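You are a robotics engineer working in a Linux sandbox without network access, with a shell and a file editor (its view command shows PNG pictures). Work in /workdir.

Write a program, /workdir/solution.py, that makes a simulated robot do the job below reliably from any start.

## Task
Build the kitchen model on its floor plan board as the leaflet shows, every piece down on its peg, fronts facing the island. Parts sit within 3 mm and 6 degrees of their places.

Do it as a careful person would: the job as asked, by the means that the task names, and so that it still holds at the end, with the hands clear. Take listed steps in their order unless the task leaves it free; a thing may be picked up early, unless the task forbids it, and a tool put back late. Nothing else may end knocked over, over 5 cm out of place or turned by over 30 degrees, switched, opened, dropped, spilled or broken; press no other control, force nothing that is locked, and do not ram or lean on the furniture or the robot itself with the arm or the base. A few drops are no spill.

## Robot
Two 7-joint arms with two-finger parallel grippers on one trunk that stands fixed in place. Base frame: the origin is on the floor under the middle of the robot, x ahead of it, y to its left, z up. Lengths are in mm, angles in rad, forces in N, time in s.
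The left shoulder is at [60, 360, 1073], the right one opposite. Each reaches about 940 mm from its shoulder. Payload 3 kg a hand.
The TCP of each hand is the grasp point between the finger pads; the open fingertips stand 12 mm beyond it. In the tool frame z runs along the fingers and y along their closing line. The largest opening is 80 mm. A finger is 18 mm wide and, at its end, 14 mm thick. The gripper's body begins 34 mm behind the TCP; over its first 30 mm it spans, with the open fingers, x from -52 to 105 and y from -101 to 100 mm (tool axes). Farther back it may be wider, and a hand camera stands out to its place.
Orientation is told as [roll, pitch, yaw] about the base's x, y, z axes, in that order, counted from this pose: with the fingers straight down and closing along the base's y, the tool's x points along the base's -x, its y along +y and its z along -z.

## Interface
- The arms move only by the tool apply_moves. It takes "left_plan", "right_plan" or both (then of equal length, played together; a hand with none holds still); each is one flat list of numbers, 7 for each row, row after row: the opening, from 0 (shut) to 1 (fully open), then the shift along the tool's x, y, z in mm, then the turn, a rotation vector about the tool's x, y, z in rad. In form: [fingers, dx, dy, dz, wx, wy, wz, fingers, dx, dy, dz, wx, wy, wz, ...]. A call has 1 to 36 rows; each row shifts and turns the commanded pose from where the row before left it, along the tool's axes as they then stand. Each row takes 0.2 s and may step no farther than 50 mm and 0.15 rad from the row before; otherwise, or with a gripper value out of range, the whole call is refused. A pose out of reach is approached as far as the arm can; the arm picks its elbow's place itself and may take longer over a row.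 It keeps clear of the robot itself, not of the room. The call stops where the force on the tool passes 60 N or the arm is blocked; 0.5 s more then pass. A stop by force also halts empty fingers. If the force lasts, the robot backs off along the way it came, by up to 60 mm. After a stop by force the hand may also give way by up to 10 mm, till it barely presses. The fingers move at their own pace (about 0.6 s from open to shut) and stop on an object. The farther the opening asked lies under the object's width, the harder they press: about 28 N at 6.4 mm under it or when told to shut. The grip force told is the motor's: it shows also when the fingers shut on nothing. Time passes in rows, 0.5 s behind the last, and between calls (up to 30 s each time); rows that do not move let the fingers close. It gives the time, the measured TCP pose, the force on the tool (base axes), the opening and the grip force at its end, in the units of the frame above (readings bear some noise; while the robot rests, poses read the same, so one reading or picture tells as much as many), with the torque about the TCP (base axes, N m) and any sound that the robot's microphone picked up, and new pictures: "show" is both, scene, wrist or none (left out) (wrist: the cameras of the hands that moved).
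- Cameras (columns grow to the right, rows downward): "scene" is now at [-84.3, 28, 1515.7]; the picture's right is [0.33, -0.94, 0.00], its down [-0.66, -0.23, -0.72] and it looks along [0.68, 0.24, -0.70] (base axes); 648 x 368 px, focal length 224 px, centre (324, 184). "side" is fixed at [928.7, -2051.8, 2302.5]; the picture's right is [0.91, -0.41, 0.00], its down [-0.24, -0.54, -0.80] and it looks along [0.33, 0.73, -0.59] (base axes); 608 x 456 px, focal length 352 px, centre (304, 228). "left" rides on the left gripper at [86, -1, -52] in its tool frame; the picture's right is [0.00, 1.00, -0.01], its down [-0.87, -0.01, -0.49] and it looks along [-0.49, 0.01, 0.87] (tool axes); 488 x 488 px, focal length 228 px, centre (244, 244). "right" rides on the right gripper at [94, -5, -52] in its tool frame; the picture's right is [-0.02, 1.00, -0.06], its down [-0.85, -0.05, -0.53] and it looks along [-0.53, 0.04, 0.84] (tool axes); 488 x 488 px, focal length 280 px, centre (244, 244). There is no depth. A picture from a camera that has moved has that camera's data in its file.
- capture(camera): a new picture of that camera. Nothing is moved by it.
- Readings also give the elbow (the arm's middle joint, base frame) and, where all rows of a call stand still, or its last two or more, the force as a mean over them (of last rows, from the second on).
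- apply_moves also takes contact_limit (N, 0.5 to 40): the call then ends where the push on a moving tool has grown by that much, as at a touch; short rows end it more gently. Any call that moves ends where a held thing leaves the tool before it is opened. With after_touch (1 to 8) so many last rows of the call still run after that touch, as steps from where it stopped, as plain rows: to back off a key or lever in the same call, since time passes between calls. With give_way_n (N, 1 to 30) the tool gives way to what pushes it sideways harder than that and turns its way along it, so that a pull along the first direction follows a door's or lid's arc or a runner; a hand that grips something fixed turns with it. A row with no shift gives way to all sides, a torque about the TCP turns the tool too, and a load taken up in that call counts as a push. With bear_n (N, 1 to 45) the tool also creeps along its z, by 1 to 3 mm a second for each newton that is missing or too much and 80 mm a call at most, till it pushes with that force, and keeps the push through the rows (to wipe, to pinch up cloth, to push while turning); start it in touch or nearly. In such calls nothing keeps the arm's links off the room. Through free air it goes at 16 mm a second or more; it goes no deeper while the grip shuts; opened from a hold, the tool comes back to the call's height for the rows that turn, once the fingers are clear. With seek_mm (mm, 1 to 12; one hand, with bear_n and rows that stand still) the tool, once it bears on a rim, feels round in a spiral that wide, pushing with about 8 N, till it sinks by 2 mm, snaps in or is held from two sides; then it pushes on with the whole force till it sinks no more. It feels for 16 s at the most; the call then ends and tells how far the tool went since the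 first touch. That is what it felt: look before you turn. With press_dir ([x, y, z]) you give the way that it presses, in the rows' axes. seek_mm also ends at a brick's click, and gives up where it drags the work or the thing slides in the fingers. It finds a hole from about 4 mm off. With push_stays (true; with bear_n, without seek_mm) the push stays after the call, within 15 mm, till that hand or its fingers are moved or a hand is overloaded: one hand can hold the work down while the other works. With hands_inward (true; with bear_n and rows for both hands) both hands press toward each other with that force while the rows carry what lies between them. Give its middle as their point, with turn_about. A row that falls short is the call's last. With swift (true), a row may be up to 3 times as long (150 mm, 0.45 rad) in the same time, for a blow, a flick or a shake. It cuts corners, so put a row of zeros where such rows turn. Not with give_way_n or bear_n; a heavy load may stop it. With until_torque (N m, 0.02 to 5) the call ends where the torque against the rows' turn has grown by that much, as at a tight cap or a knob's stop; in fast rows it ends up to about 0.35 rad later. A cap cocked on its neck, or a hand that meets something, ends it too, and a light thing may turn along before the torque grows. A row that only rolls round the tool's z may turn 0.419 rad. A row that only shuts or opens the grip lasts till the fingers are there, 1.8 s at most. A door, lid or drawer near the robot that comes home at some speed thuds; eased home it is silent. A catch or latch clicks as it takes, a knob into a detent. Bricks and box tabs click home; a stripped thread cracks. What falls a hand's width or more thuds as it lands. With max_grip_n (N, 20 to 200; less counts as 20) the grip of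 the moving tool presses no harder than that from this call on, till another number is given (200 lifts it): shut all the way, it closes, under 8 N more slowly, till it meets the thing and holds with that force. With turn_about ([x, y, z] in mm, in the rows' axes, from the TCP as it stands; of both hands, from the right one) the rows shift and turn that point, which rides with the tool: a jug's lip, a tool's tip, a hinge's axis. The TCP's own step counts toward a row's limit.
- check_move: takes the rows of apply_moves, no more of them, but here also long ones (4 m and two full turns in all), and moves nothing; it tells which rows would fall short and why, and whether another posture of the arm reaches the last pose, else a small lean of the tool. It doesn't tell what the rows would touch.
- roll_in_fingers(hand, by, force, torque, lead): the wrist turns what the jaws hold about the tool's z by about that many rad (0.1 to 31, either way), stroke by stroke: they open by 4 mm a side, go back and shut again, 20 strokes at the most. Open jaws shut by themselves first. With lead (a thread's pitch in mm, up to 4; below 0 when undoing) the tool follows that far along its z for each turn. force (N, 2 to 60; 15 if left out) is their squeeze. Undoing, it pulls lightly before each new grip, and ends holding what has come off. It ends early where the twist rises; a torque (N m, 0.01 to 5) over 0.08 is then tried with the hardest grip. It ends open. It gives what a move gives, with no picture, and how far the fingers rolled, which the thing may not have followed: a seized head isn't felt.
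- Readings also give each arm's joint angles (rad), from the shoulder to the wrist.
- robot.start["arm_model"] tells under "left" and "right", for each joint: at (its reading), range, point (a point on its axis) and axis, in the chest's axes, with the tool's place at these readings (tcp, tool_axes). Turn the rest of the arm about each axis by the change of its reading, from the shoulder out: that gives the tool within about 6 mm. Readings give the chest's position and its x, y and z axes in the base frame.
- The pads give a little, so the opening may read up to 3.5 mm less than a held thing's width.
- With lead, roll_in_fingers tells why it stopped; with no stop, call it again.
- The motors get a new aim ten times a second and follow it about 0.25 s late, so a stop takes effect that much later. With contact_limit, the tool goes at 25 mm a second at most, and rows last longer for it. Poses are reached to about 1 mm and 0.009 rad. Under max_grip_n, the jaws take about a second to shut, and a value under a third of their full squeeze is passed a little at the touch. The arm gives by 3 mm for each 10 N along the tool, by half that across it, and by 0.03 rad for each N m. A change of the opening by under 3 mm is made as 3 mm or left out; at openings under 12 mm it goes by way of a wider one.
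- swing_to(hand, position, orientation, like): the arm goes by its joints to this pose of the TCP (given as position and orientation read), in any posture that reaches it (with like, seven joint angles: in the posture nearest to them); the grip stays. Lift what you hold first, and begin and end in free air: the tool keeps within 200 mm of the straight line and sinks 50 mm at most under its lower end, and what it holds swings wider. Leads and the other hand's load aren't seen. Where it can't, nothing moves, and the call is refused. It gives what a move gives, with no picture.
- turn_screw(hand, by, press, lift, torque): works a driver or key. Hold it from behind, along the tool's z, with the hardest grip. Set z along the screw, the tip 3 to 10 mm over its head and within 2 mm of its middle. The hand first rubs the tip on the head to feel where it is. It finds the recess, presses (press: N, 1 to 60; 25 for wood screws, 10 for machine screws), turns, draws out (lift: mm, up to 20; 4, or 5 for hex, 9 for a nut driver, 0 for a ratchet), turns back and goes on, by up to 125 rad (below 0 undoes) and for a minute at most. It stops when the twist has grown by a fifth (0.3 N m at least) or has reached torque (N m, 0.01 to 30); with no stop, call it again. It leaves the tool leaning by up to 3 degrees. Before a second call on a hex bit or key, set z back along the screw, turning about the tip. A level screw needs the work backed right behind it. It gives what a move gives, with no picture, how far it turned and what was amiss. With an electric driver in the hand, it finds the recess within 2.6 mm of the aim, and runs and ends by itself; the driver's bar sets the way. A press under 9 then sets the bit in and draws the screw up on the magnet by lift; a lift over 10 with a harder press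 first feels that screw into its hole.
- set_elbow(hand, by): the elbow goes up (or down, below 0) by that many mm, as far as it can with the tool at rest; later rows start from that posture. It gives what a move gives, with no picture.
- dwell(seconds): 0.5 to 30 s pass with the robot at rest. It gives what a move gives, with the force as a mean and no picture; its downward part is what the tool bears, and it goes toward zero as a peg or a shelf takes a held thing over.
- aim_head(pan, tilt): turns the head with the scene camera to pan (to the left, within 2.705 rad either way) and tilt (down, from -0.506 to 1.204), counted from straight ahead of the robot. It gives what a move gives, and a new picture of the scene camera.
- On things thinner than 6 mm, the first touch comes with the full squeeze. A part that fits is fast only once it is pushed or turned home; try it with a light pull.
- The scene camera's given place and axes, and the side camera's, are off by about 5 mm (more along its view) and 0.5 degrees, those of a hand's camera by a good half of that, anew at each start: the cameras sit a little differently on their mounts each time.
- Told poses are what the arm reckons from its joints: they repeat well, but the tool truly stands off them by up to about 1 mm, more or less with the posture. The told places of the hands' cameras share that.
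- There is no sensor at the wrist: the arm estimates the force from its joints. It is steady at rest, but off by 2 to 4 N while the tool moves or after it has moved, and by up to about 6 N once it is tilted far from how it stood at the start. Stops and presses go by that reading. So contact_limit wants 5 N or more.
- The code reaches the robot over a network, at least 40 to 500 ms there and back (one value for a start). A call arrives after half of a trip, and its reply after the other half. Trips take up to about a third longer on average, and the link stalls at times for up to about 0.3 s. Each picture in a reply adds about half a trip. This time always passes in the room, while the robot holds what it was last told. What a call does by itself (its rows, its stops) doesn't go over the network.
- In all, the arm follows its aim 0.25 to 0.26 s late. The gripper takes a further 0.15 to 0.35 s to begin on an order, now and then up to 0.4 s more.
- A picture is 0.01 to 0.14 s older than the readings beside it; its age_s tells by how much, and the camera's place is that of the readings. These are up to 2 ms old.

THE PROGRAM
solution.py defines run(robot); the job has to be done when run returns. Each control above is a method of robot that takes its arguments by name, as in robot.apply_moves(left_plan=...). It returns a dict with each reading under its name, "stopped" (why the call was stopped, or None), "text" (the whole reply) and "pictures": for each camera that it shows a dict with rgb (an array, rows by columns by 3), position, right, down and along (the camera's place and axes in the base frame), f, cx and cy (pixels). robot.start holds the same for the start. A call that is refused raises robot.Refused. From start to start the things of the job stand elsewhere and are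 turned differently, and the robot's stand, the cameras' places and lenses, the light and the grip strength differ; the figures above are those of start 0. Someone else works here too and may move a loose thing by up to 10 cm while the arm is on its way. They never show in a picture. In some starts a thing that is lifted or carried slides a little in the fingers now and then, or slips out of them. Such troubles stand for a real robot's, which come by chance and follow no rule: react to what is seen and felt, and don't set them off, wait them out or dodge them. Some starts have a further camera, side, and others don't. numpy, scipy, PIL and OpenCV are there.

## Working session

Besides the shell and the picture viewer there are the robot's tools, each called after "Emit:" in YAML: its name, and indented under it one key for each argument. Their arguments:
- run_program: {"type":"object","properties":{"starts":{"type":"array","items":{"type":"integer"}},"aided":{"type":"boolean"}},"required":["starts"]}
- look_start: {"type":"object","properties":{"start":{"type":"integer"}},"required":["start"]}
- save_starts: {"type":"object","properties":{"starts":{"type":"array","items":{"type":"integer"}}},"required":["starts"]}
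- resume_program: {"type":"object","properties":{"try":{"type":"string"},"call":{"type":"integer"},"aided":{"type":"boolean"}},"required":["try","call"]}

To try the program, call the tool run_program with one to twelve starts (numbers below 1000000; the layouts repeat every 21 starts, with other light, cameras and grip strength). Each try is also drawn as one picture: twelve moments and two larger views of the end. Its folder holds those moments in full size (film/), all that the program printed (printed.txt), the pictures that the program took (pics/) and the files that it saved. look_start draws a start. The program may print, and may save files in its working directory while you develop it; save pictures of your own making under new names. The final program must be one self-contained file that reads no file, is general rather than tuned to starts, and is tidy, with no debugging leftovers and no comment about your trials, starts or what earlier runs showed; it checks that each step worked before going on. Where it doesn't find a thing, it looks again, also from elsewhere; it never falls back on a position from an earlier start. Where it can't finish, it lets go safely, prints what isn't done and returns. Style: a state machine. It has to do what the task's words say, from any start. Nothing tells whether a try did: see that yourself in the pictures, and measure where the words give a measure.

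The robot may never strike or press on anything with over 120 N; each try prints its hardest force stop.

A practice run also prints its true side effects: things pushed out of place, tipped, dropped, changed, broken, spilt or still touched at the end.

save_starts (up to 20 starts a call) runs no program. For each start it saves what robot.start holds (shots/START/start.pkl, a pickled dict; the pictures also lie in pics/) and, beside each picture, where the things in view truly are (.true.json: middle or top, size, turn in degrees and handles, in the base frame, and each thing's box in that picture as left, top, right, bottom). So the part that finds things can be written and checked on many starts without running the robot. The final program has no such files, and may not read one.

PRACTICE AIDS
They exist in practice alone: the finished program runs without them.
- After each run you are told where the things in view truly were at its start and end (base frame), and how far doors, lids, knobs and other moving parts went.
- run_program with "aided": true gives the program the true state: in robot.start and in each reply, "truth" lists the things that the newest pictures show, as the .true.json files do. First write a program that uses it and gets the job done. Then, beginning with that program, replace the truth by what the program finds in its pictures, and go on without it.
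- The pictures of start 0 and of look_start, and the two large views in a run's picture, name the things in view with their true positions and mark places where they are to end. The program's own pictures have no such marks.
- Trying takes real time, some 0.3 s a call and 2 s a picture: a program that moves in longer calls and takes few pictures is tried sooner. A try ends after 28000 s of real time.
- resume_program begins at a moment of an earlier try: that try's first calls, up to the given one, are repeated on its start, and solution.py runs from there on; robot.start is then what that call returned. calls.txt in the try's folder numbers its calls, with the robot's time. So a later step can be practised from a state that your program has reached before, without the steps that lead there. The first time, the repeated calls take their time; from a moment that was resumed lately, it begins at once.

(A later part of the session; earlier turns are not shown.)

```bash
cd /workdir/dev; cat src/50_grips.py src/60_scene.py
```

```text
# ---------------------------------------------------------------- grips

PAD = np.array([[x, z] for x in np.linspace(-8.5, 8.5, 18) for z in np.linspace(-5.5, 11.5, 18)])
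FLIP = pose(R=rot_z(np.pi))
FINGER_PLAY = 7.0       # how much wider than a piece the fingers open at least


def grip_zones(name):
    """Pairs of opposite faces to hold a piece by: closing axis, span of the part between them, and a cost."""
    if name in CABINETS:
        half, height = CABINETS[name][0] / 2, CABINETS[name][1]
        return [(axis, (-half, half, -DEPTH / 2, DEPTH / 2, 0, height), 0) for axis in range(3)]
    if name in STOOLS:
        return [(0, (-10, 10, -12, 12, 24, 44), 0), (0, (-9.5, 9.5, -5, 5, 0, 6), 2), (2, (-7, 7, -7, 7, 0, 38), 1)]
    return {"wall": [(1, (-49, 49, -22, 8, 68, TALL), 0), (1, (-49, 49, -8, 8, 0, 64), 0.3),
                     (2, (-49, 49, -22, -8, 68, TALL), 1)],
            "island": [(1, (-38, 38, -22, 22, 0, 43), 0), (0, (27.5, 38, -11, 11, 36.5, 43), 1),
                       (2, (-38, 38, -22, 22, 0, 43), 1)],
            "slab": [(0, (-17.5, 17.5, 8.5, 20.5, 10.5, 15), 0.5), (1, (-9, 9, 8.5, 20.5, 10.5, 15), 1),
                     (1, (-9, 9, -28.5, 28.5, 1, 12), 0), (2, (-26, 26, -9, 6, 0, 10.5), 1)],
            "hob": [(axis, (-25, 25, -12, 12, 0, 9), 0) for axis in range(3)],
            "bowl": [(0, (-9, 9, -11, 11, 1, 21), 0), (2, (-6, 6, -6, 6, 0, 15), 1)]}[name]


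def turned_zones(name):
    """Each grip zone with its turn about the upright. At a pinch, a cabinet can be held across its corners."""
    zones = [(zone, np.eye(4)) for zone in grip_zones(name)]
    if name in CABINETS:
        width, height = CABINETS[name][:2]
        half = np.hypot(width, DEPTH) / 2
        zones += [((0, (-half, half, -9, 9, height - 24, height), 5), pose(R=rot_z(np.arctan2(side * DEPTH, width))))
                  for side in (-1, 1)]
    return zones


def zone_grips(axis, span):
    """Tool poses in the piece's frame that put the pads on a zone, and the share of the pad that bears."""
    plane = [i for i in range(3) if i != axis]
    low, high = span[plane].T
    spots = [[(a + b) / 2] + [end + way * inset for inset in (8, 20) if b - a > 2 * inset + 9
                              for end, way in ((a, 1), (b, -1))] for a, b in zip(low, high)]
    for angle, spot in itertools.product(np.radians(np.arange(0, 360, 15)), itertools.product(*spots)):
        along = np.zeros(3)
        along[plane] = np.cos(angle), np.sin(angle)
        R = np.array([np.cross(np.eye(3)[axis], along), np.eye(3)[axis], along]).T
        sideways, ahead = R[plane, 0], R[plane, 2]
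        beyond = 8.5 * np.abs(ahead) + 9 * np.abs(sideways) + 1 - np.where(ahead > 0, high - spot, spot - low)
        tcp = span.mean(1)
        tcp[plane] = spot - 3.5 * ahead - np.sign(ahead) * np.maximum(beyond, 0) * (
            np.abs(ahead) > np.where(high - low > (high - low).min(), 0.75, 0.45))
        pad = tcp[plane] + PAD @ [sideways, ahead]
        yield pose(tcp, R), np.all((pad > low) & (pad < high), 1).mean()


def hand_costs(arm, tools, gap, obstacles, floor):
    """How awkward each tool pose is for the arm; infinite where the hand has no room."""
    body, obstacles = arm.body(gap), obstacles + arm.other_arm.grown(10)
    hands = body.at_each(tools)
    gaps = hands.gaps(obstacles, 14.0).min(1, initial=14.0).reshape(-1, len(body))
    heights = (hands.centres[:, 2] - hands.extents()[:, 2] - floor).reshape(-1, len(body))
    fingers, rest = gaps[:, :4].min(1), np.minimum(gaps, heights)[:, 4:].min(1)
    rest = np.minimum(rest, arm.wrist_boxes(tools).gaps(obstacles, 14.0).min(1, initial=14.0))
    span = arm.span(tools)
    costs = (2.0 * np.arccos(np.clip(-tools[:, 2, 2], -1, 1)) + np.maximum(0, 8 - fingers) / 5 + (14 - rest) / 8
             + 0.12 * arm.twist(tools) ** 2 + np.maximum(0, 20 - np.minimum(span - SPAN[0], SPAN[1] - span)) / 20)
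    clear = (fingers > 0.8) & (rest > 3.5) & (heights.min(1) > 0.5)
    return np.where(clear & (tools[:, 2, 2] < -0.45) & arm.reaches(tools), costs, np.inf)


class Grips:
    """The ways to hold one piece."""

    def __init__(self, name, shape, scale):
        self.shape = shape
        turns = turns_alike(name)
        self.alike = np.array([pose(R=rot_z(2 * np.pi * i / turns)) for i in range(turns)])
        rows = []
        for (axis, span, cost), turn in turned_zones(name):
            span = np.reshape(span, (3, 2)) * scale
            width = np.ptp(span[axis])
            if width < FULL_GAP - 12:
                poses, bearing = map(np.array, zip(*zone_grips(axis, span)))
                rows += [(turn @ T @ flip, width, cost + 1.5 * (1 - share / bearing.max())) for flip in (np.eye(4), FLIP)
                         for T, share in zip(poses, bearing) if share > 0.25 * bearing.max()]
        self.poses, self.widths, self.costs = map(np.array, zip(*rows))
        self.fitting = {}

    def fit(self, arm, down):
        """Which grips leave the hand clear of the piece itself, also as it leaves it against the way down."""
        key = arm.hand, *np.round(down * 2)
        if key not in self.fitting:
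            boxes = Boxes.union(self.shape.boxes.at(pose(depth * unit(key[1:]))) for depth in (0, 20, 45))
            fits = np.zeros(len(self.poses), bool)
            for width in set(self.widths):
                pick, body = self.widths == width, arm.body(width + 6)
                gaps = body.at_each(self.poses[pick]).gaps(boxes, 4.0).min(1).reshape(-1, len(body))
                fits[pick] = (gaps[:, :4].min(1) > 0.3) & (gaps[:, 4:].min(1) > 3)
            self.fitting[key] = fits
        return self.fitting[key]

    def rate(self, arm, places, obstacles, floor, among=True):
        """The cost of each grip (infinite where the arm can't) and its tool pose, for the piece at each place.

        The places differ only by a turn about the upright.
        """
        tools = np.asarray(places)[:, None, None] @ (self.alike[:, None] @ self.poses)
        usable = self.fit(arm, -places[0][2, :3]) & among & (tools[..., 2, 2] < -0.45) & (np.abs(tools[..., 2, 1]) < 0.72)
        usable[usable] = arm.reaches(tools[usable]) & arm.reaches(shifted(tools[usable], 50 * UP))
        costs = np.full(usable.shape, np.inf)
        middle = apply(places[0], self.shape.middle)
        for width in set(self.widths[usable.any((0, 1))]):
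            pick = usable & (self.widths == width)
            chosen = tools[pick]
            lever = np.sum(np.cross(middle - chosen[:, :3, 3], UP) * chosen[:, :3, 1], 1)
            blind = obstacles.hide(middle + 5 * UP, (chosen @ arm.lens)[:, :3, 3])
            costs[pick] = hand_costs(arm, chosen, width + FINGER_PLAY, obstacles, floor) + np.abs(lever) / 15 + 1.5 * blind
        best = np.arange(len(places))[:, None], costs.argmin(1), np.arange(len(self.poses))
        return costs[best] + self.costs, tools[best]

    def rate_tilted(self, arm, T, tilt, obstacles, floor):
        """The same for a hand that leans sideways and tips the piece towards itself.

        It also gives the share of the tilt that the closing fingers bring about before the hand moves.
        """
        tools = T @ self.poses
        costs, shares = np.full(len(tools), np.inf), np.zeros(len(tools))
        for i in np.flatnonzero(self.fit(arm, -T[2, :3]) & (tools[:, 2, 2] < -0.6) & (np.abs(tools[:, 2, 1]) < 0.1)):
            tools[i] = self.tipped(T, tilt * np.cross(tools[i, :3, 1], UP)) @ self.poses[i]
            last = hand_costs(arm, tools[i:i + 1], self.widths[i] + FINGER_PLAY, obstacles, floor)[0]
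            for share in (0, 0.14 / abs(tilt)) if np.isfinite(last) else ():
                entry, gap = self.tilting(T, self.poses[i], tools[i], self.widths[i], share)[0]
                cost = max(last, hand_costs(arm, entry[None], gap, obstacles, floor)[0]) + share
                if (cost < costs[i] and self.far_edge(T, entry)[2] < 6
                        and arm.body(gap).at(entry).gap(self.shape.boxes.at(T), 5) > 2.5):
                    costs[i], shares[i] = cost, share
        return costs + self.costs + 1 + 5 * abs(tilt), tools, shares

    def tilting(self, T, grip, tool, width, first):
        """The tool poses and openings that tip a piece into a grip. They leave it no room to fall."""
        turn = rotvec((tool @ inv(T @ grip))[:3, :3])
        edge, stroke = self.far_edge(T, tool), []
        for share in np.linspace(first, 1, 4):
            skew = (1 - share) * np.linalg.norm(turn)
            now, last = (apply(inv(tool) @ self.tipped(T, part * turn) @ inv(T) @ tool, edge) for part in (share, 1))
            gap = width / np.cos(skew) + (12 - last[2]) * np.tan(skew) + 4
            stroke.append((tool @ pose(now - (last[0], np.sign(edge[1]) * gap / 2, last[2])), gap))
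        entry = stroke[0][0]
        return [(entry, min(2 * abs(self.far_edge(T, entry)[1]) + 8, FULL_GAP))] + stroke

    def tipped(self, T, turn):
        turned = nudged(T, np.concatenate([np.zeros(3), turn]))
        return shifted(turned, (self.lowest(T) - self.lowest(turned)) * UP)

    def far_edge(self, T, tool):
        """The point of the piece that lies farthest towards the upper finger, in the tool frame."""
        return max(apply(inv(tool) @ T, self.shape.hull), key=lambda point: point[1] * tool[2, 1])

    def lowest(self, T):
        return apply(T, self.shape.hull)[:, 2].min()


# ---------------------------------------------------------------- a wall on its face
# It is wider than the hand opens. Two fingertips on its back slide it round until one side faces the room's wall.
# Then the hand leans over, pushes it against that backstop, and wedges its lower finger under the other side,
# where the cupboards hold the plate off the table. That side rises until it stands between the fingers.

SCOOP = (   # the wall's rise and the hand's lean (degrees), how far the finger reaches under it, and the opening
    (0, 41.5, 5, FULL_GAP), (4, 44, 8, FULL_GAP), (10, 46, 11, FULL_GAP), (17, 48, 14, FULL_GAP),
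    (24, 48, 17, FULL_GAP), (42, 48, 19, 16))
SLIDE_GAP = 62.0


def face_down(T):
    return T[2, 1] > 0.85


def lying(point, ahead, slope=0.0):
    """The frame of a wall on its face whose head points that way."""
    along = np.cos(slope) * unit(ahead * [1, 1, 0]) + np.sin(slope) * UP
    across = unit(np.cross(UP, along))
    return pose(point, np.column_stack([across, np.cross(along, across), along]))


def sliding_holds(scale):
    """Tool poses, in the wall's frame, that have both fingertips on its back and one of them over the cupboards."""
    for heading, lean in itertools.product(np.radians(np.arange(0, 360, 30)), (0, -0.33, 0.33, -0.65, 0.65)):
        R = rot([0, heading, 0]) @ rot([np.pi / 2, 0, 0]) @ rot([0, lean, 0])
        across, along = (SLIDE_GAP / 2 + 7) * np.abs(R[[0, 2], 1])
        for x in (0, -26, 26) if across < 1 else (0,):
            spot = (x * scale, 8 * scale, min(TALL * scale - 9 - along, 92 * scale))
            yield pose(spot, R) @ pose((9 * np.sign(lean), 0, -12))


def scooping(T, scale, floor, side, finger):
    """The tool poses and openings that raise a side of the wall with one finger, and the wall's poses on the way."""
    edge = scale * np.array([49.0 * side, -8, 64])
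    inward = -side * unit(T[:3, 0] * [1, 1, 0])
    hinge = apply(T, edge) * [1, 1, 0] + 98 * scale * inward + floor * UP
    stroke, poses = [], []
    for rise, lean, bite, gap in SCOOP:
        rise, lean = np.radians([rise, lean])
        wall = pose(hinge - 30 * scale * np.sin(rise) * inward, rot(rise * np.cross(UP, inward))) @ shifted(T, -hinge)
        normal = np.cos(lean) * inward + np.sin(lean) * UP
        normal = unit(normal - (normal @ wall[:3, 2] + 0.08 * (rise < 0.2)) * wall[:3, 2])
        across = unit(np.cross(UP, normal))
        R = np.column_stack([finger * across, finger * normal, np.cross(across, normal)])
        tool = pose(apply(wall, edge), R) @ pose((-8.5 * np.sign(R[:, 0] @ wall[:3, 2]), finger * gap / 2, bite - 12))
        lack = floor - hand_boxes(gap)[:2].at(tool).bottom()
        stroke.append((shifted(tool, (max(lack, 0) if rise else lack) * UP), gap))
        poses.append(wall)
    return stroke, np.array(poses)


# ---------------------------------------------------------------- what is where

class Scene:
    """The table, the board and the pieces, as last seen."""

    def __init__(self, table, board, scale):
        self.table, self.poses, self.seated = table, {}, []
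        self.measure(board, scale)

    def measure(self, board, scale):
        """Takes the table's height and the kit's size from the board."""
        self.poses["board"], self.scale, self.kit, self.floor = board, scale, kit_at(scale), board[2, 3]
        self.table = shifted(self.table, (self.floor - self.table[2, 3]) * UP)
        self.leaflet = self.table @ shifted(LEAFLET_PLACE, (-20, 55, 0))

    @property
    def board(self):
        return self.poses["board"]

    def loose(self):
        return [name for name in ORDER if name in self.poses and name not in self.seated]

    def next_piece(self):
        return next((name for name in ORDER if name not in self.seated), None)

    def unseat(self, name):
        """Takes a piece, and what it carries, off the list of the seated ones."""
        self.seated = [other for other in self.seated if other != name]
        for other in self.riders(name):
            self.unseat(other)

    def forget(self, name):
        self.unseat(name)
        self.poses.pop(name, None)

    def riders(self, name):
        return [other for other in self.seated if CARRIERS.get(other, "board") == name]

    def update(self, name, T):
        """Gives a thing a new pose; what is seated on it goes along."""
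        for other in self.riders(name):
            self.update(other, T @ inv(self.poses[name]) @ self.poses[other])
        self.poses[name] = T

    def sits(self, name, T, play):
        """Whether a piece at that pose, give or take that level play, is down on its peg."""
        offset, turns = inv(self.seat(name)) @ T, turns_alike(name)
        return (np.hypot(*offset[:2, 3]) < play and abs(offset[2, 3]) < 3 and offset[2, 2] > np.cos(0.1)
                and (turns > 2 or abs(wrap(yaw_of(offset) * turns)) < play / 28 * turns))

    def seat(self, name):
        """Where a piece belongs, going by the thing that carries it."""
        base = CARRIERS[name] if CARRIERS.get(name) in self.seated else "board"
        own = inv(SEATS.get(base, np.eye(4))) @ SEATS[name]
        return self.poses[base] @ pose(own[:3, 3] * self.scale, own[:3, :3])

    def boxes(self, name, T=None):
        return self.kit[name].boxes.at(self.poses[name] if T is None else T)

    def middle(self, name):
        return apply(self.poses[name], self.kit[name].middle)

    def pieces(self, *without):
        return Boxes.union(self.boxes(name) for name in self.poses if name not in ("board", *without))

    def screens(self, *without):
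        """What can hide a piece from a camera."""
        return self.pieces(*without) + LEAFLET.at(self.leaflet)

    def things(self, *without):
        """All that stands on or around the table."""
        return ROOM.at(self.table) + LEAFLET.grown(6).at(self.leaflet) + self.boxes("board") + self.pieces(*without)

    def to_backstop(self, boxes):
        """How far the boxes are from the room's wall."""
        return BACKSTOP - boxes.at(inv(self.table)).corners()[..., 1].max()

    def top(self, height=0.0):
        """The table top, with a layer of that height on it."""
        x, y = np.array(TABLE_SIZE) / 2
        return Boxes.spanning((-x, x, -y, y, -40, height)).at(self.table)

    def headroom(self):
        """What an empty hand keeps clear of until it has looked: all that a piece could fill."""
        return self.top((TALL + 8) * self.scale)

    def rise_to_clear(self, boxes):
        """How far the boxes have to rise to be well above all pieces."""
        return self.headroom().top() + 15 - boxes.bottom()

    def floor_at(self, points, margin=0.0):
        """The height of the table or the board, taken wider by a margin, under the points."""
        inside = np.abs(apply(inv(self.board), points)[..., :2]) < self.kit["board"].size[:2] / 2 + margin
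        return self.floor + inside.all(-1) * BOARD_TOP * self.scale
```

View /tmp/o.png

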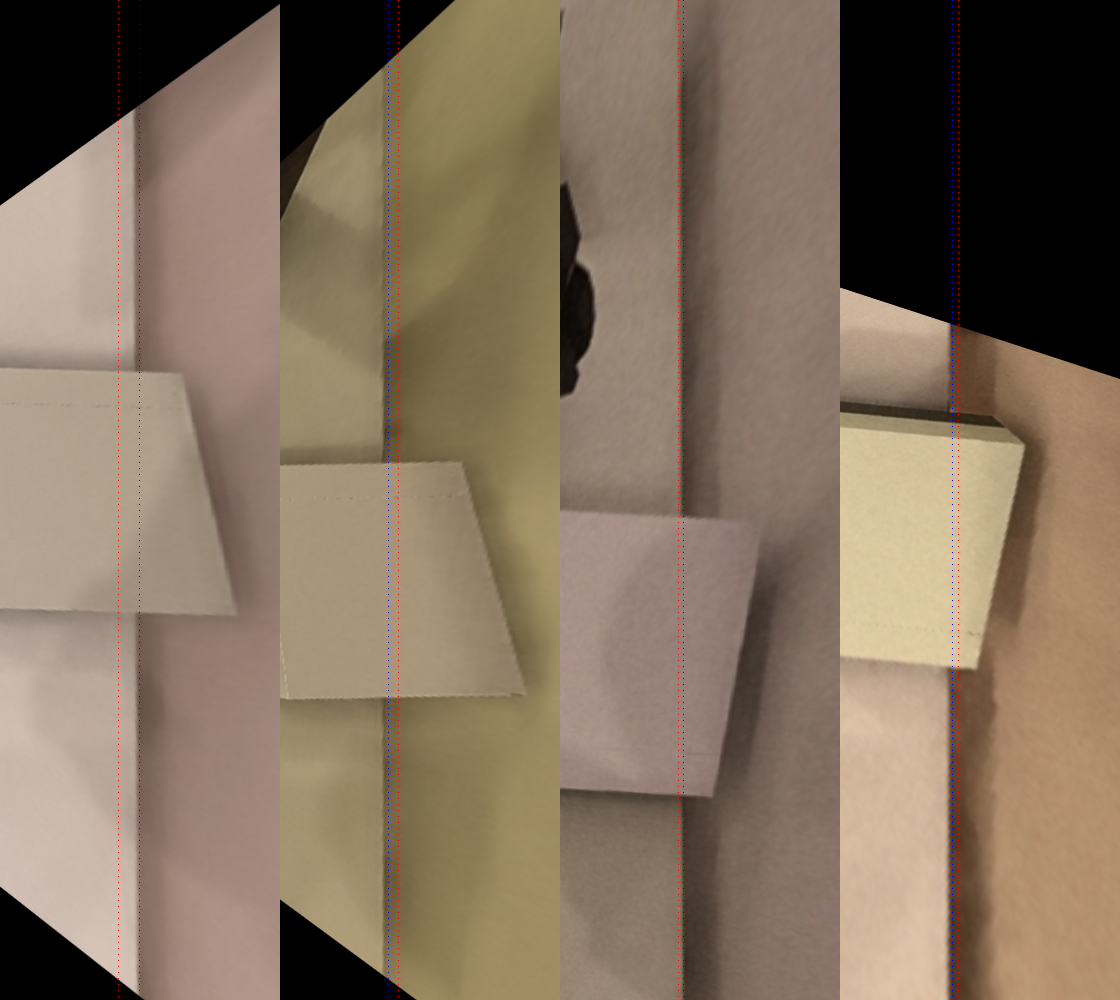

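```bash
cd /workdir/dev; cat src/40_arm.py; grep -n "BACKSTOP\|ROOM\|TABLE_SIZE" src/*.py
```

```text
# ---------------------------------------------------------------- arms

UPPER_ARM, FOREARM, WRIST_OFFSET, HAND_LENGTH = 326.6, 392.8, 88.0, 207.0
SPAN = (222.0, 714.0)           # shoulder to wrist, folded and stretched
TWIST = 2.72                    # usable turn of the last joint to either side of its middle
EASY_RANGE = np.array([2.2, 4, 2.0, 4, 4, 4, 4])    # keeps the shoulder from turning over
WHY = collections.Counter()  #DEV
FULL_GAP = 80.0
RISES = (0, 15, 30, 50, 70, 95, 120, 145, 220, 320)
LINK_RADIUS, LINK_MARGIN = 58.0, 14.0


class Trouble(Exception):
    """A step didn't go as planned."""


class NoWay(Trouble):
    """The arm can't get to a pose."""


@dataclasses.dataclass
class Journey:
    """Where a hand is to go, and what it has to keep clear of."""

    goal: np.ndarray
    body: Boxes                 # the hand and its load, in the tool frame
    obstacles: Boxes
    beyond: tuple = ()          # poses that have to be open to the arm from the goal
    cushion: Boxes = Boxes()    # what the hand alone keeps clear of


class Arm:
    """One arm: its readings, its commanded pose, its reach and the room that it takes."""

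    def __init__(self, robot, hand):
        self.robot, self.hand = robot, hand
        self.side = 1.0 if hand == "left" else -1.0
        self.model = {key: np.array(value) for key, value in robot.start["arm_model"][hand].items()}
        self.limits = np.clip(self.model["range"] + [0.02, -0.02], -EASY_RANGE[:, None], EASY_RANGE[:, None])
        self.chest = pose(robot.start["chest position"])
        self.shoulder = apply(self.chest, self.model["point"][0])
        self.read(robot.start)
        self.aim, self.opening = self.tool, min(self.gap, FULL_GAP)
        self.home = pose((300, self.side * 340, 1400), FINGERS_DOWN)
        self.other_arm = Boxes.spanning((0, 365, -215 * self.side, -480 * self.side, 1380, 1730),
                                        (-200, 135, -250 * self.side, -470 * self.side, 700, 1600))
        self.mount = np.zeros(6)
        self.first_shot = self.shoot()
        self.lens = inv(self.tool) @ self.first_shot.told

    def read(self, reply):
        R = Rotation.from_euler("xyz", reply[self.hand + "_orientation"]).as_matrix() @ FINGERS_DOWN
        self.tool = pose(reply[self.hand + "_position"], R)
        self.gap = reply[self.hand + "_finger_gap"]
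        self.force = np.array(reply[self.hand + "_wrist_force"])
        self.joints = np.array(reply[self.hand + "_joint angles"])
        self.reply = reply  #DEV
        self.stopped, self.text = reply["stopped"], reply["text"]

    def shoot(self):
        picture = self.robot.capture(camera=self.hand)["pictures"][self.hand]
        return Shot(picture, self.mount, self.tool, hand_screen(self.gap).at(self.tool))

    def preview(self, tool):
        """A shot with a stale picture, to tell what the camera would see from that tool pose."""
        shot = copy.copy(self.first_shot)
        shot.told, shot.blockers = tool @ self.lens, hand_screen(FULL_GAP).at(tool)
        return shot

    def follow(self, waypoints, pace=45.0, turn=0.14, opening=None, rest=1, **options):
        """Moves through the waypoints at that pace per row; tells whether the move ran without a stop."""
        if opening is not None:
            self.opening = float(np.clip(opening, 0, FULL_GAP))
        steps, at = [], self.aim
        for target in waypoints:
            distance, angle = apart(at, target)
            count = int(np.ceil(max(distance / pace, angle / turn) - 1e-4))
            steps += [between(at, target, (i + 1) / count) for i in range(count)]
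            at = target
        steps += [at] * max(rest, not steps)
        for first in range(0, len(steps), 36):
            rows, passed = [], [self.aim] + steps[first:first + 36]
            for step in steps[first:first + 36]:
                change = inv(self.aim) @ step
                rows += [self.opening / FULL_GAP, *change[:3, 3], *rotvec(change[:3, :3])]
                self.aim = step
            self.read(self.robot.apply_moves(**{self.hand + "_plan": [float(v) for v in rows]}, **options))
            distance, angle = apart(self.aim, self.tool)
            if self.stopped or distance > 16 or angle > 0.1:
                self.aim = nearest_on(passed, self.tool) if "row's line" in str(self.stopped) else self.tool
                return False
        return True

    def move(self, waypoints, pace=45.0, **options):
        if not self.follow(waypoints, pace, **options):
            raise Trouble(f"the {self.hand} arm was stopped ({self.stopped or 'it fell short'})")

    def wipe(self, waypoints, force):
        """Moves through the waypoints in one call, pressing down all the way."""
        length = sum(apart(a, b)[0] for a, b in zip(waypoints, waypoints[1:]))
        self.move(waypoints, max(length / (33 - len(waypoints)), 4), bear_n=force, press_dir=(-self.aim[2, :3]).tolist())
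        self.aim = shifted(self.aim, (self.tool - self.aim)[2, 3] * UP)

    def correction(self, target):
        """The aim that would bring the tool from where it reads to the target."""
        return target @ inv(self.tool) @ self.aim

    def home_in(self, target, point, tolerance):
        """Corrects the aim until a point that rides with the tool stands above its place at the target."""
        for share in (1.0, 0.7, 0.5):
            if np.linalg.norm((apply(target, point) - apply(self.tool, point))[:2]) < tolerance:
                break
            self.move([between(self.aim, self.correction(target), share)], 6.0, rest=0)

    def wrist(self, tools):
        """Where the hand hangs from the wrist, and the way from there to the wrist's middle."""
        along = tools[..., :3, 2]
        root = tools[..., :3, 3] - HAND_LENGTH * along
        back = self.shoulder - root
        return root, unit(back - along * np.sum(back * along, -1, keepdims=True))

    def span(self, tools):
        root, way = self.wrist(tools)
        return np.linalg.norm(root + WRIST_OFFSET * way - self.shoulder, axis=-1)

    def lean_and_heading(self, tools):
        """Splits orientations into a lean off the plumb line and a heading within the last joint's range."""
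        along, across = tools[..., :3, 2], tools[..., :3, 0]
        level = -across[..., :2] - along[..., :2] * (across[..., 2:] / np.maximum(1 - along[..., 2:], 1e-6))
        middle = self.easy_heading(tools)
        heading = middle + wrap(np.arctan2(level[..., 1], level[..., 0]) - middle)
        return unit(np.cross(-UP, along)) * np.arccos(np.clip(-along[..., 2:], -1, 1)), heading

    def easy_heading(self, tools):
        out = tools[..., :3, 3] - HAND_LENGTH * tools[..., :3, 2] - self.shoulder
        return np.arctan2(out[..., 1], out[..., 0]) - self.side * np.pi / 4

    def twist(self, tools):
        return np.abs(self.lean_and_heading(tools)[1] - self.easy_heading(tools))

    def reaches(self, tools, spare=0.0):
        span = self.span(tools)
        return (span > SPAN[0] + spare) & (span < SPAN[1] - spare) & (self.twist(tools) < TWIST)

    def within_reach(self, tool):
        """The pose, shifted level towards or away from the shoulder as far as the arm needs."""
        for _ in range(4):
            span = self.span(tool)
            excess = span - np.clip(span, SPAN[0] - 5, SPAN[1] - 1)
            if abs(excess) < 0.2:
                break
            tool = shifted(tool, -excess * unit((self.wrist(tool)[0] - self.shoulder) * [1, 1, 0]))
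        return tool

    def chain(self, joints):
        """The tool pose at these joint angles, the Jacobian (m, rad), and each joint's axis and point."""
        R, shift, axes, points = np.eye(3), self.chest[:3, 3], np.zeros((7, 3)), np.zeros((7, 3))
        for i, turn in enumerate(joints - self.model["at"]):
            axes[i], points[i] = R @ self.model["axis"][i], R @ self.model["point"][i] + shift
            step = rot(axes[i] * turn)
            R, shift = step @ R, step @ (shift - points[i]) + points[i]
        tool = pose(R @ self.model["tcp"] + shift, R @ self.model["tool_axes"].T)
        return tool, np.vstack([np.cross(axes, tool[:3, 3] - points).T / 1000, axes.T]), axes, points

    def solve(self, joints, target, nudge=0.0):
        """The nearest joint angles that put the tool at a pose close by, or None if a joint would leave its easy range."""
        low, high = np.minimum(self.limits[:, 0], joints - 0.01), np.maximum(self.limits[:, 1], joints + 0.01)
        joints = joints + nudge
        for _ in range(8):
            tool, slopes, _, _ = self.chain(joints)
            turn = cv2.Rodrigues(target[:3, :3] @ tool[:3, :3].T)[0].ravel()
            error = np.concatenate([(target[:3, 3] - tool[:3, 3]) / 1000, turn])
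            if np.abs(error).max() < 4e-4:
                WHY.update(np.flatnonzero((joints < low) | (joints > high)) + 1)  #DEV
                return joints if np.all((low < joints) & (joints < high)) else None
            joints = joints + slopes.T @ np.linalg.solve(slopes @ slopes.T + 1e-5 * np.eye(6), error)
        return None

    def link_room(self, joints, obstacles):
        """How far the arm's links, taken as balls, stay from the obstacles."""
        _, _, axes, points = self.chain(joints)
        elbow, wrist = points[3], points[4]
        forearm = axes[4] * np.sign(axes[4] @ (elbow - wrist))
        balls = np.array([points[2], elbow + 45 * axes[3], elbow - 45 * axes[3], wrist + 320 * forearm,
                          wrist + 220 * forearm, wrist + 110 * forearm - self.side * 60 * axes[5],
                          wrist - self.side * 72 * axes[5], wrist])
        return obstacles.distances(balls).min() - LINK_RADIUS

    def swivel(self, joints):
        """How far the elbow stands beside the upright plane through shoulder and wrist."""
        points = self.chain(joints)[3]
        return (points[3] - points[0]) @ unit(np.cross(UP, points[4] - points[0]))

    def postures(self, joints, obstacles):
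        """This posture, then those that the elbow can swing to while the tool rests, the most upright first."""
        if abs(self.swivel(joints)) < 110:
            yield joints
        tool, found = self.chain(joints)[0], [joints]
        need = min(LINK_MARGIN, self.link_room(joints, obstacles) - 3)
        for sense in (-1, 1):
            q, way = joints, sense * np.linalg.svd(self.chain(joints)[1])[2][-1]
            for _ in range(10):
                idle = np.linalg.svd(self.chain(q)[1])[2][-1]
                way = idle * np.sign(idle @ way)
                q = self.solve(q, tool, 0.25 * way)
                if q is None or self.link_room(q, obstacles) < need or abs(q[2]) > max(1.5, abs(joints[2])):
                    break
                found.append(q)
        yield from sorted(found, key=lambda q: abs(self.swivel(q)) + 40 * abs(q[2]) + 30 * abs(q[4])
                          - 1.5 * min(self.link_room(q, obstacles), 70))

    def track(self, joints, way, obstacles):
        """The postures in which the arm would follow the way, as far as it reaches and stays clear."""
        need, passed = min(LINK_MARGIN, self.link_room(joints, obstacles) - 1), []
        for tool in way:
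            joints = self.solve(joints, tool)
            if joints is None or self.link_room(joints, obstacles) < need:
                break
            passed.append(joints)
        return passed

    def legs(self, joints, way, obstacles, beyond=()):
        """Splits a way into legs (posture to start in, poses, last posture) that keep the links clear, or None.

        The poses beyond its end have to be open to the arm without a further change of posture.
        """
        legs = []
        while len(legs) < 5:
            best = (joints, [])
            for posture in self.postures(joints, obstacles):
                passed = self.track(posture, [*way, *beyond], obstacles)
                if len(passed) == len(way) + len(beyond):
                    return legs + [(posture, way, passed[-1])]
                best = max(best, (posture, passed), key=lambda option: len(option[1]))
            count = min(len(best[1]) - 1, len(way))
            if count < 1:
                break
            joints = best[1][count - 1]
            legs.append((best[0], way[:count], joints))
            way = way[count:]
        return None

    def take_posture(self, joints):
        """Swings the elbow in small steps, so that the tool stays where it is."""
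        start = self.joints
        count = int(np.ceil(np.abs(joints - start).max() / 0.4 - 0.15))
        orientation = Rotation.from_matrix(self.aim[:3, :3] @ FINGERS_DOWN).as_euler("xyz")
        for i in range(count):
            like = start + (joints - start) * (i + 1) / count
            self.read(self.robot.swing_to(hand=self.hand, position=self.aim[:3, 3].tolist(),
                                          orientation=orientation.tolist(), like=like.tolist()))
            log("swing", self.hand, like, self.joints, apart(self.aim, self.tool), self.text.split("\n")[0])  #DEV

    def rehearse(self, joints, start, journey):
        """The posture in which a journey would end, or None if there is no clear way."""
        obstacles, beyond = journey.obstacles + self.other_arm, journey.beyond
        way = self.route(start, journey.goal, journey.body, obstacles + journey.cushion)
        legs = way and self.legs(joints, way, obstacles, beyond)
        if not legs: log("  rehearsal fails", "legs" if way else "route", len(beyond))  #DEV
        return legs[-1][-1] if legs else None

    def travel(self, journey, pace=45.0, **options):
        """Makes a journey by a clear way. The other arm has to be at home."""
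        obstacles, beyond = journey.obstacles + self.other_arm, journey.beyond
        ends = self.aim, journey.goal, journey.body, obstacles + journey.cushion
        way = self.route(*ends) or self.route(*ends, margin=5.0)
        for _ in range(8 if way else 0):
            legs = self.legs(self.joints, way, obstacles, beyond)
            if not legs:
                break
            self.take_posture(legs[0][0])
            clear = len(self.track(self.joints, [*way, *beyond], obstacles))
            through = clear == len(way) + len(beyond)
            leg = way if through else way[:max(clear - 1, 0)]
            if leg and not self.confirms(leg):
                break
            if leg:
                self.move(leg, pace, **options)
            if through:
                return
            way = way[len(leg):]
        log("no way", way is None, self.aim[:3, 3], journey.goal[:3, 3], self.joints)  #DEV
        raise NoWay(f"the {self.hand} arm has no clear way")

    def confirms(self, waypoints):
        """Asks the robot whether it can follow the waypoints from where it stands."""
        keep = np.unique(np.linspace(0, len(waypoints) - 1, min(36, len(waypoints))).round().astype(int))
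        rows, at = [], self.aim
        for i in keep:
            change = inv(at) @ waypoints[i]
            rows += [self.opening / FULL_GAP, *change[:3, 3], *rotvec(change[:3, :3])]
            at = waypoints[i]
        try:
            return "fall short" not in self.robot.check_move(**{self.hand + "_plan": [float(v) for v in rows]})["text"]
        except self.robot.Refused:
            return False

    def body(self, gap):
        """The hand with its camera and bracket, in the tool frame."""
        camera = Boxes.spanning((-14, 14, -14, 14, -27, 1)).at(self.lens)
        bracket = Boxes.spanning((30, self.lens[0, 3], -12, 12, -100, self.lens[2, 3] - 16))
        return hand_boxes(gap) + camera + bracket

    def wrist_boxes(self, tools):
        root, way = self.wrist(tools)
        frames = tools.copy()
        frames[:, :3] = np.stack([way, np.cross(tools[:, :3, 2], way), tools[:, :3, 2], root], -1)
        return Boxes.spanning((30, 150, 56 * self.side, -120 * self.side, -70, 55)).at_each(frames)

    def sweep(self, start, goal, step=30.0):
        """Poses from start to goal that turn the hand the way round that its last joint allows."""
        (lean0, heading0), (lean1, heading1) = self.lean_and_heading(start), self.lean_and_heading(goal)
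        travel = goal[:3, 3] - start[:3, 3]
        turn = np.hypot(heading1 - heading0, np.linalg.norm(lean1 - lean0))
        count = max(1, int(np.ceil(max(np.linalg.norm(travel) / step, turn / 0.125))))
        return [pose(start[:3, 3] + k * travel,
                     rot(lean0 + k * (lean1 - lean0)) @ rot_z(heading0 + k * (heading1 - heading0)) @ FINGERS_DOWN)
                for k in np.arange(1, count + 1) / count]

    def clearances(self, tools, body, obstacles, far=24.0):
        """How far the hand, with what it holds, and the wrist stay from the obstacles at each pose."""
        hand = body.at_each(tools).gaps(obstacles, far).reshape(len(tools), len(body) * len(obstacles))
        return np.hstack([hand, self.wrist_boxes(tools).gaps(obstacles, far)]).min(1, initial=far)

    def detours(self, start, goal):
        """The corners of ways from start to goal: straight up, level and straight down; then bent away from the sides."""
        low, high = sorted((start[2, 3], goal[2, 3]))
        lower = [low + rise for rise in (145, 70, 15) if low + rise < high - 40]
        asides = [(-80, -40 * self.side, 0), (30, -100 * self.side, 0), (-160, -80 * self.side, 0)]
        for height, aside in itertools.chain(
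                itertools.product(lower + [high + rise for rise in RISES], [None]),
                itertools.product(lower + [high + rise for rise in (30, 80, 140, 220)], asides)):
            if height < max(high, self.home[2, 3]) + 1:
                corners = [shifted(end, (height - end[2, 3]) * UP) for end in (start, goal)]
                corners[1:1] = [shifted(corner, aside) for corner in corners if aside]
                yield [start] + [self.within_reach(corner) for corner in corners] + [goal]

    def route(self, start, goal, body, obstacles, margin=14.0):
        """The simplest way from start to goal that keeps the body clear, or None."""
        ends = np.array([start, goal])
        rooms = self.clearances(ends, body, obstacles)
        for corners in self.detours(start, goal):
            way = [self.within_reach(tool) for a, b in zip(corners, corners[1:])
                   if max(apart(a, b)) > 0.01 for tool in self.sweep(a, b, 42.0)][:-1] + [goal]
            tools = np.array(way + [between(a, b, 0.5) for a, b in zip([start] + way, way)])
            away = np.linalg.norm(tools[:, None, :3, 3] - ends[:, :3, 3], axis=2)
            aside = (np.linalg.norm(tools[:, None, :2, 3] - ends[:, :2, 3], axis=2)
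                     + 70 * np.linalg.norm(tools[:, None, :3, :3] - ends[:, :3, :3], axis=(2, 3)))
            need = np.minimum(rooms - 1.5, 0.7 * rooms) + 0.2 * np.maximum(aside - 4, 0)
            need = np.minimum(margin, np.maximum(need, np.where(away > 150, 2, -np.inf)).min(1))
            if np.all(self.clearances(tools, body, obstacles, margin) >= need):
                return way
        return None

    def viewpoints(self, chance, points, ways, near, obstacles, count=12000):
        """Clear poses, drawn by chance, from which the camera faces one of the points from about its way."""
        pick = chance.integers(len(points), size=count)
        outward = unit(ways[pick] + chance.normal(0, 0.25, (count, 3)))
        eyes = points[pick] + outward * near * chance.uniform(0.7, 1.8, (count, 1))
        leans, headings = chance.normal(0, 0.35, (count, 3)) * [1, 1, 0], chance.uniform(-np.pi, np.pi, (count, 1)) * UP
        tools = np.tile(np.eye(4), (count, 1, 1))
        tools[:, :3, :3] = (Rotation.from_rotvec(leans) * Rotation.from_rotvec(headings)).as_matrix() @ FINGERS_DOWN
        tools[:, :3, 3] = eyes - tools[:, :3, :3] @ self.lens[:3, 3]
        facing = np.sum(tools[:, :3, :3] @ self.lens[:3, 2] * outward, 1) < -0.87
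        ahead = (tools[:, 0, 3] > 280) & (tools[:, 1, 3] * self.side > -300)
        tools = tools[facing & ahead & (np.linalg.norm(leans, axis=1) < 0.7) & self.reaches(tools, 10)][:600]
        return tools[self.clearances(tools, self.body(FULL_GAP), obstacles + self.other_arm) > 18][:250]
src/15_model.py:10:TABLE_SIZE, USUAL_HEIGHT = (606, 958), 740.0
src/15_model.py:103:TABLE = Shape(12.0).prism(rectangle(*TABLE_SIZE), -1, 0, "plain")
src/15_model.py:106:BACKSTOP = 478.0            # the room's wall runs along the table's left edge
src/15_model.py:107:ROOM = Boxes.spanning(      # round the table: the room's wall, and the things on the other tables
src/15_model.py:108:    (-1500, 1500, BACKSTOP, 700, -700, 1500), (-200, 900, -900, -560, -40, 320), (303, 900, -900, 480, -40, 320))
src/20_edges.py:63:        x, y = np.array(TABLE_SIZE) / 2
src/30_find.py:95:        ring = np.int32(np.round(rectangle(*TABLE_SIZE) @ rot_z(yaw)[:2, :2].T / step + half))
src/35_hunt.py:86:        half = np.array(TABLE_SIZE) / 2 + 10
src/60_scene.py:74:        return ROOM.at(self.table) + LEAFLET.grown(6).at(self.leaflet) + self.boxes("board") + self.pieces(*without)
src/60_scene.py:78:        return BACKSTOP - boxes.at(inv(self.table)).corners()[..., 1].max()
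src/60_scene.py:82:        x, y = np.array(TABLE_SIZE) / 2
src/62_lookout.py:104:        scene, half = self.scene, np.array(TABLE_SIZE) / 2
src/65_plan.py:80:        half = np.array(TABLE_SIZE) / 2 - radius - 20
src/65_plan.py:84:        things = scene.screens(name) + scene.boxes("board")[1:] + ROOM.at(scene.table)
src/65_plan.py:157:        room = arm.body(width + FINGER_PLAY)[:4].at(tool).gap(self.scene.screens(name) + ROOM.at(self.scene.table))
src/65_plan.py:260:            point = apply(scene.table, (x, BACKSTOP - distance - shape.size[0] / 2, 0))
```

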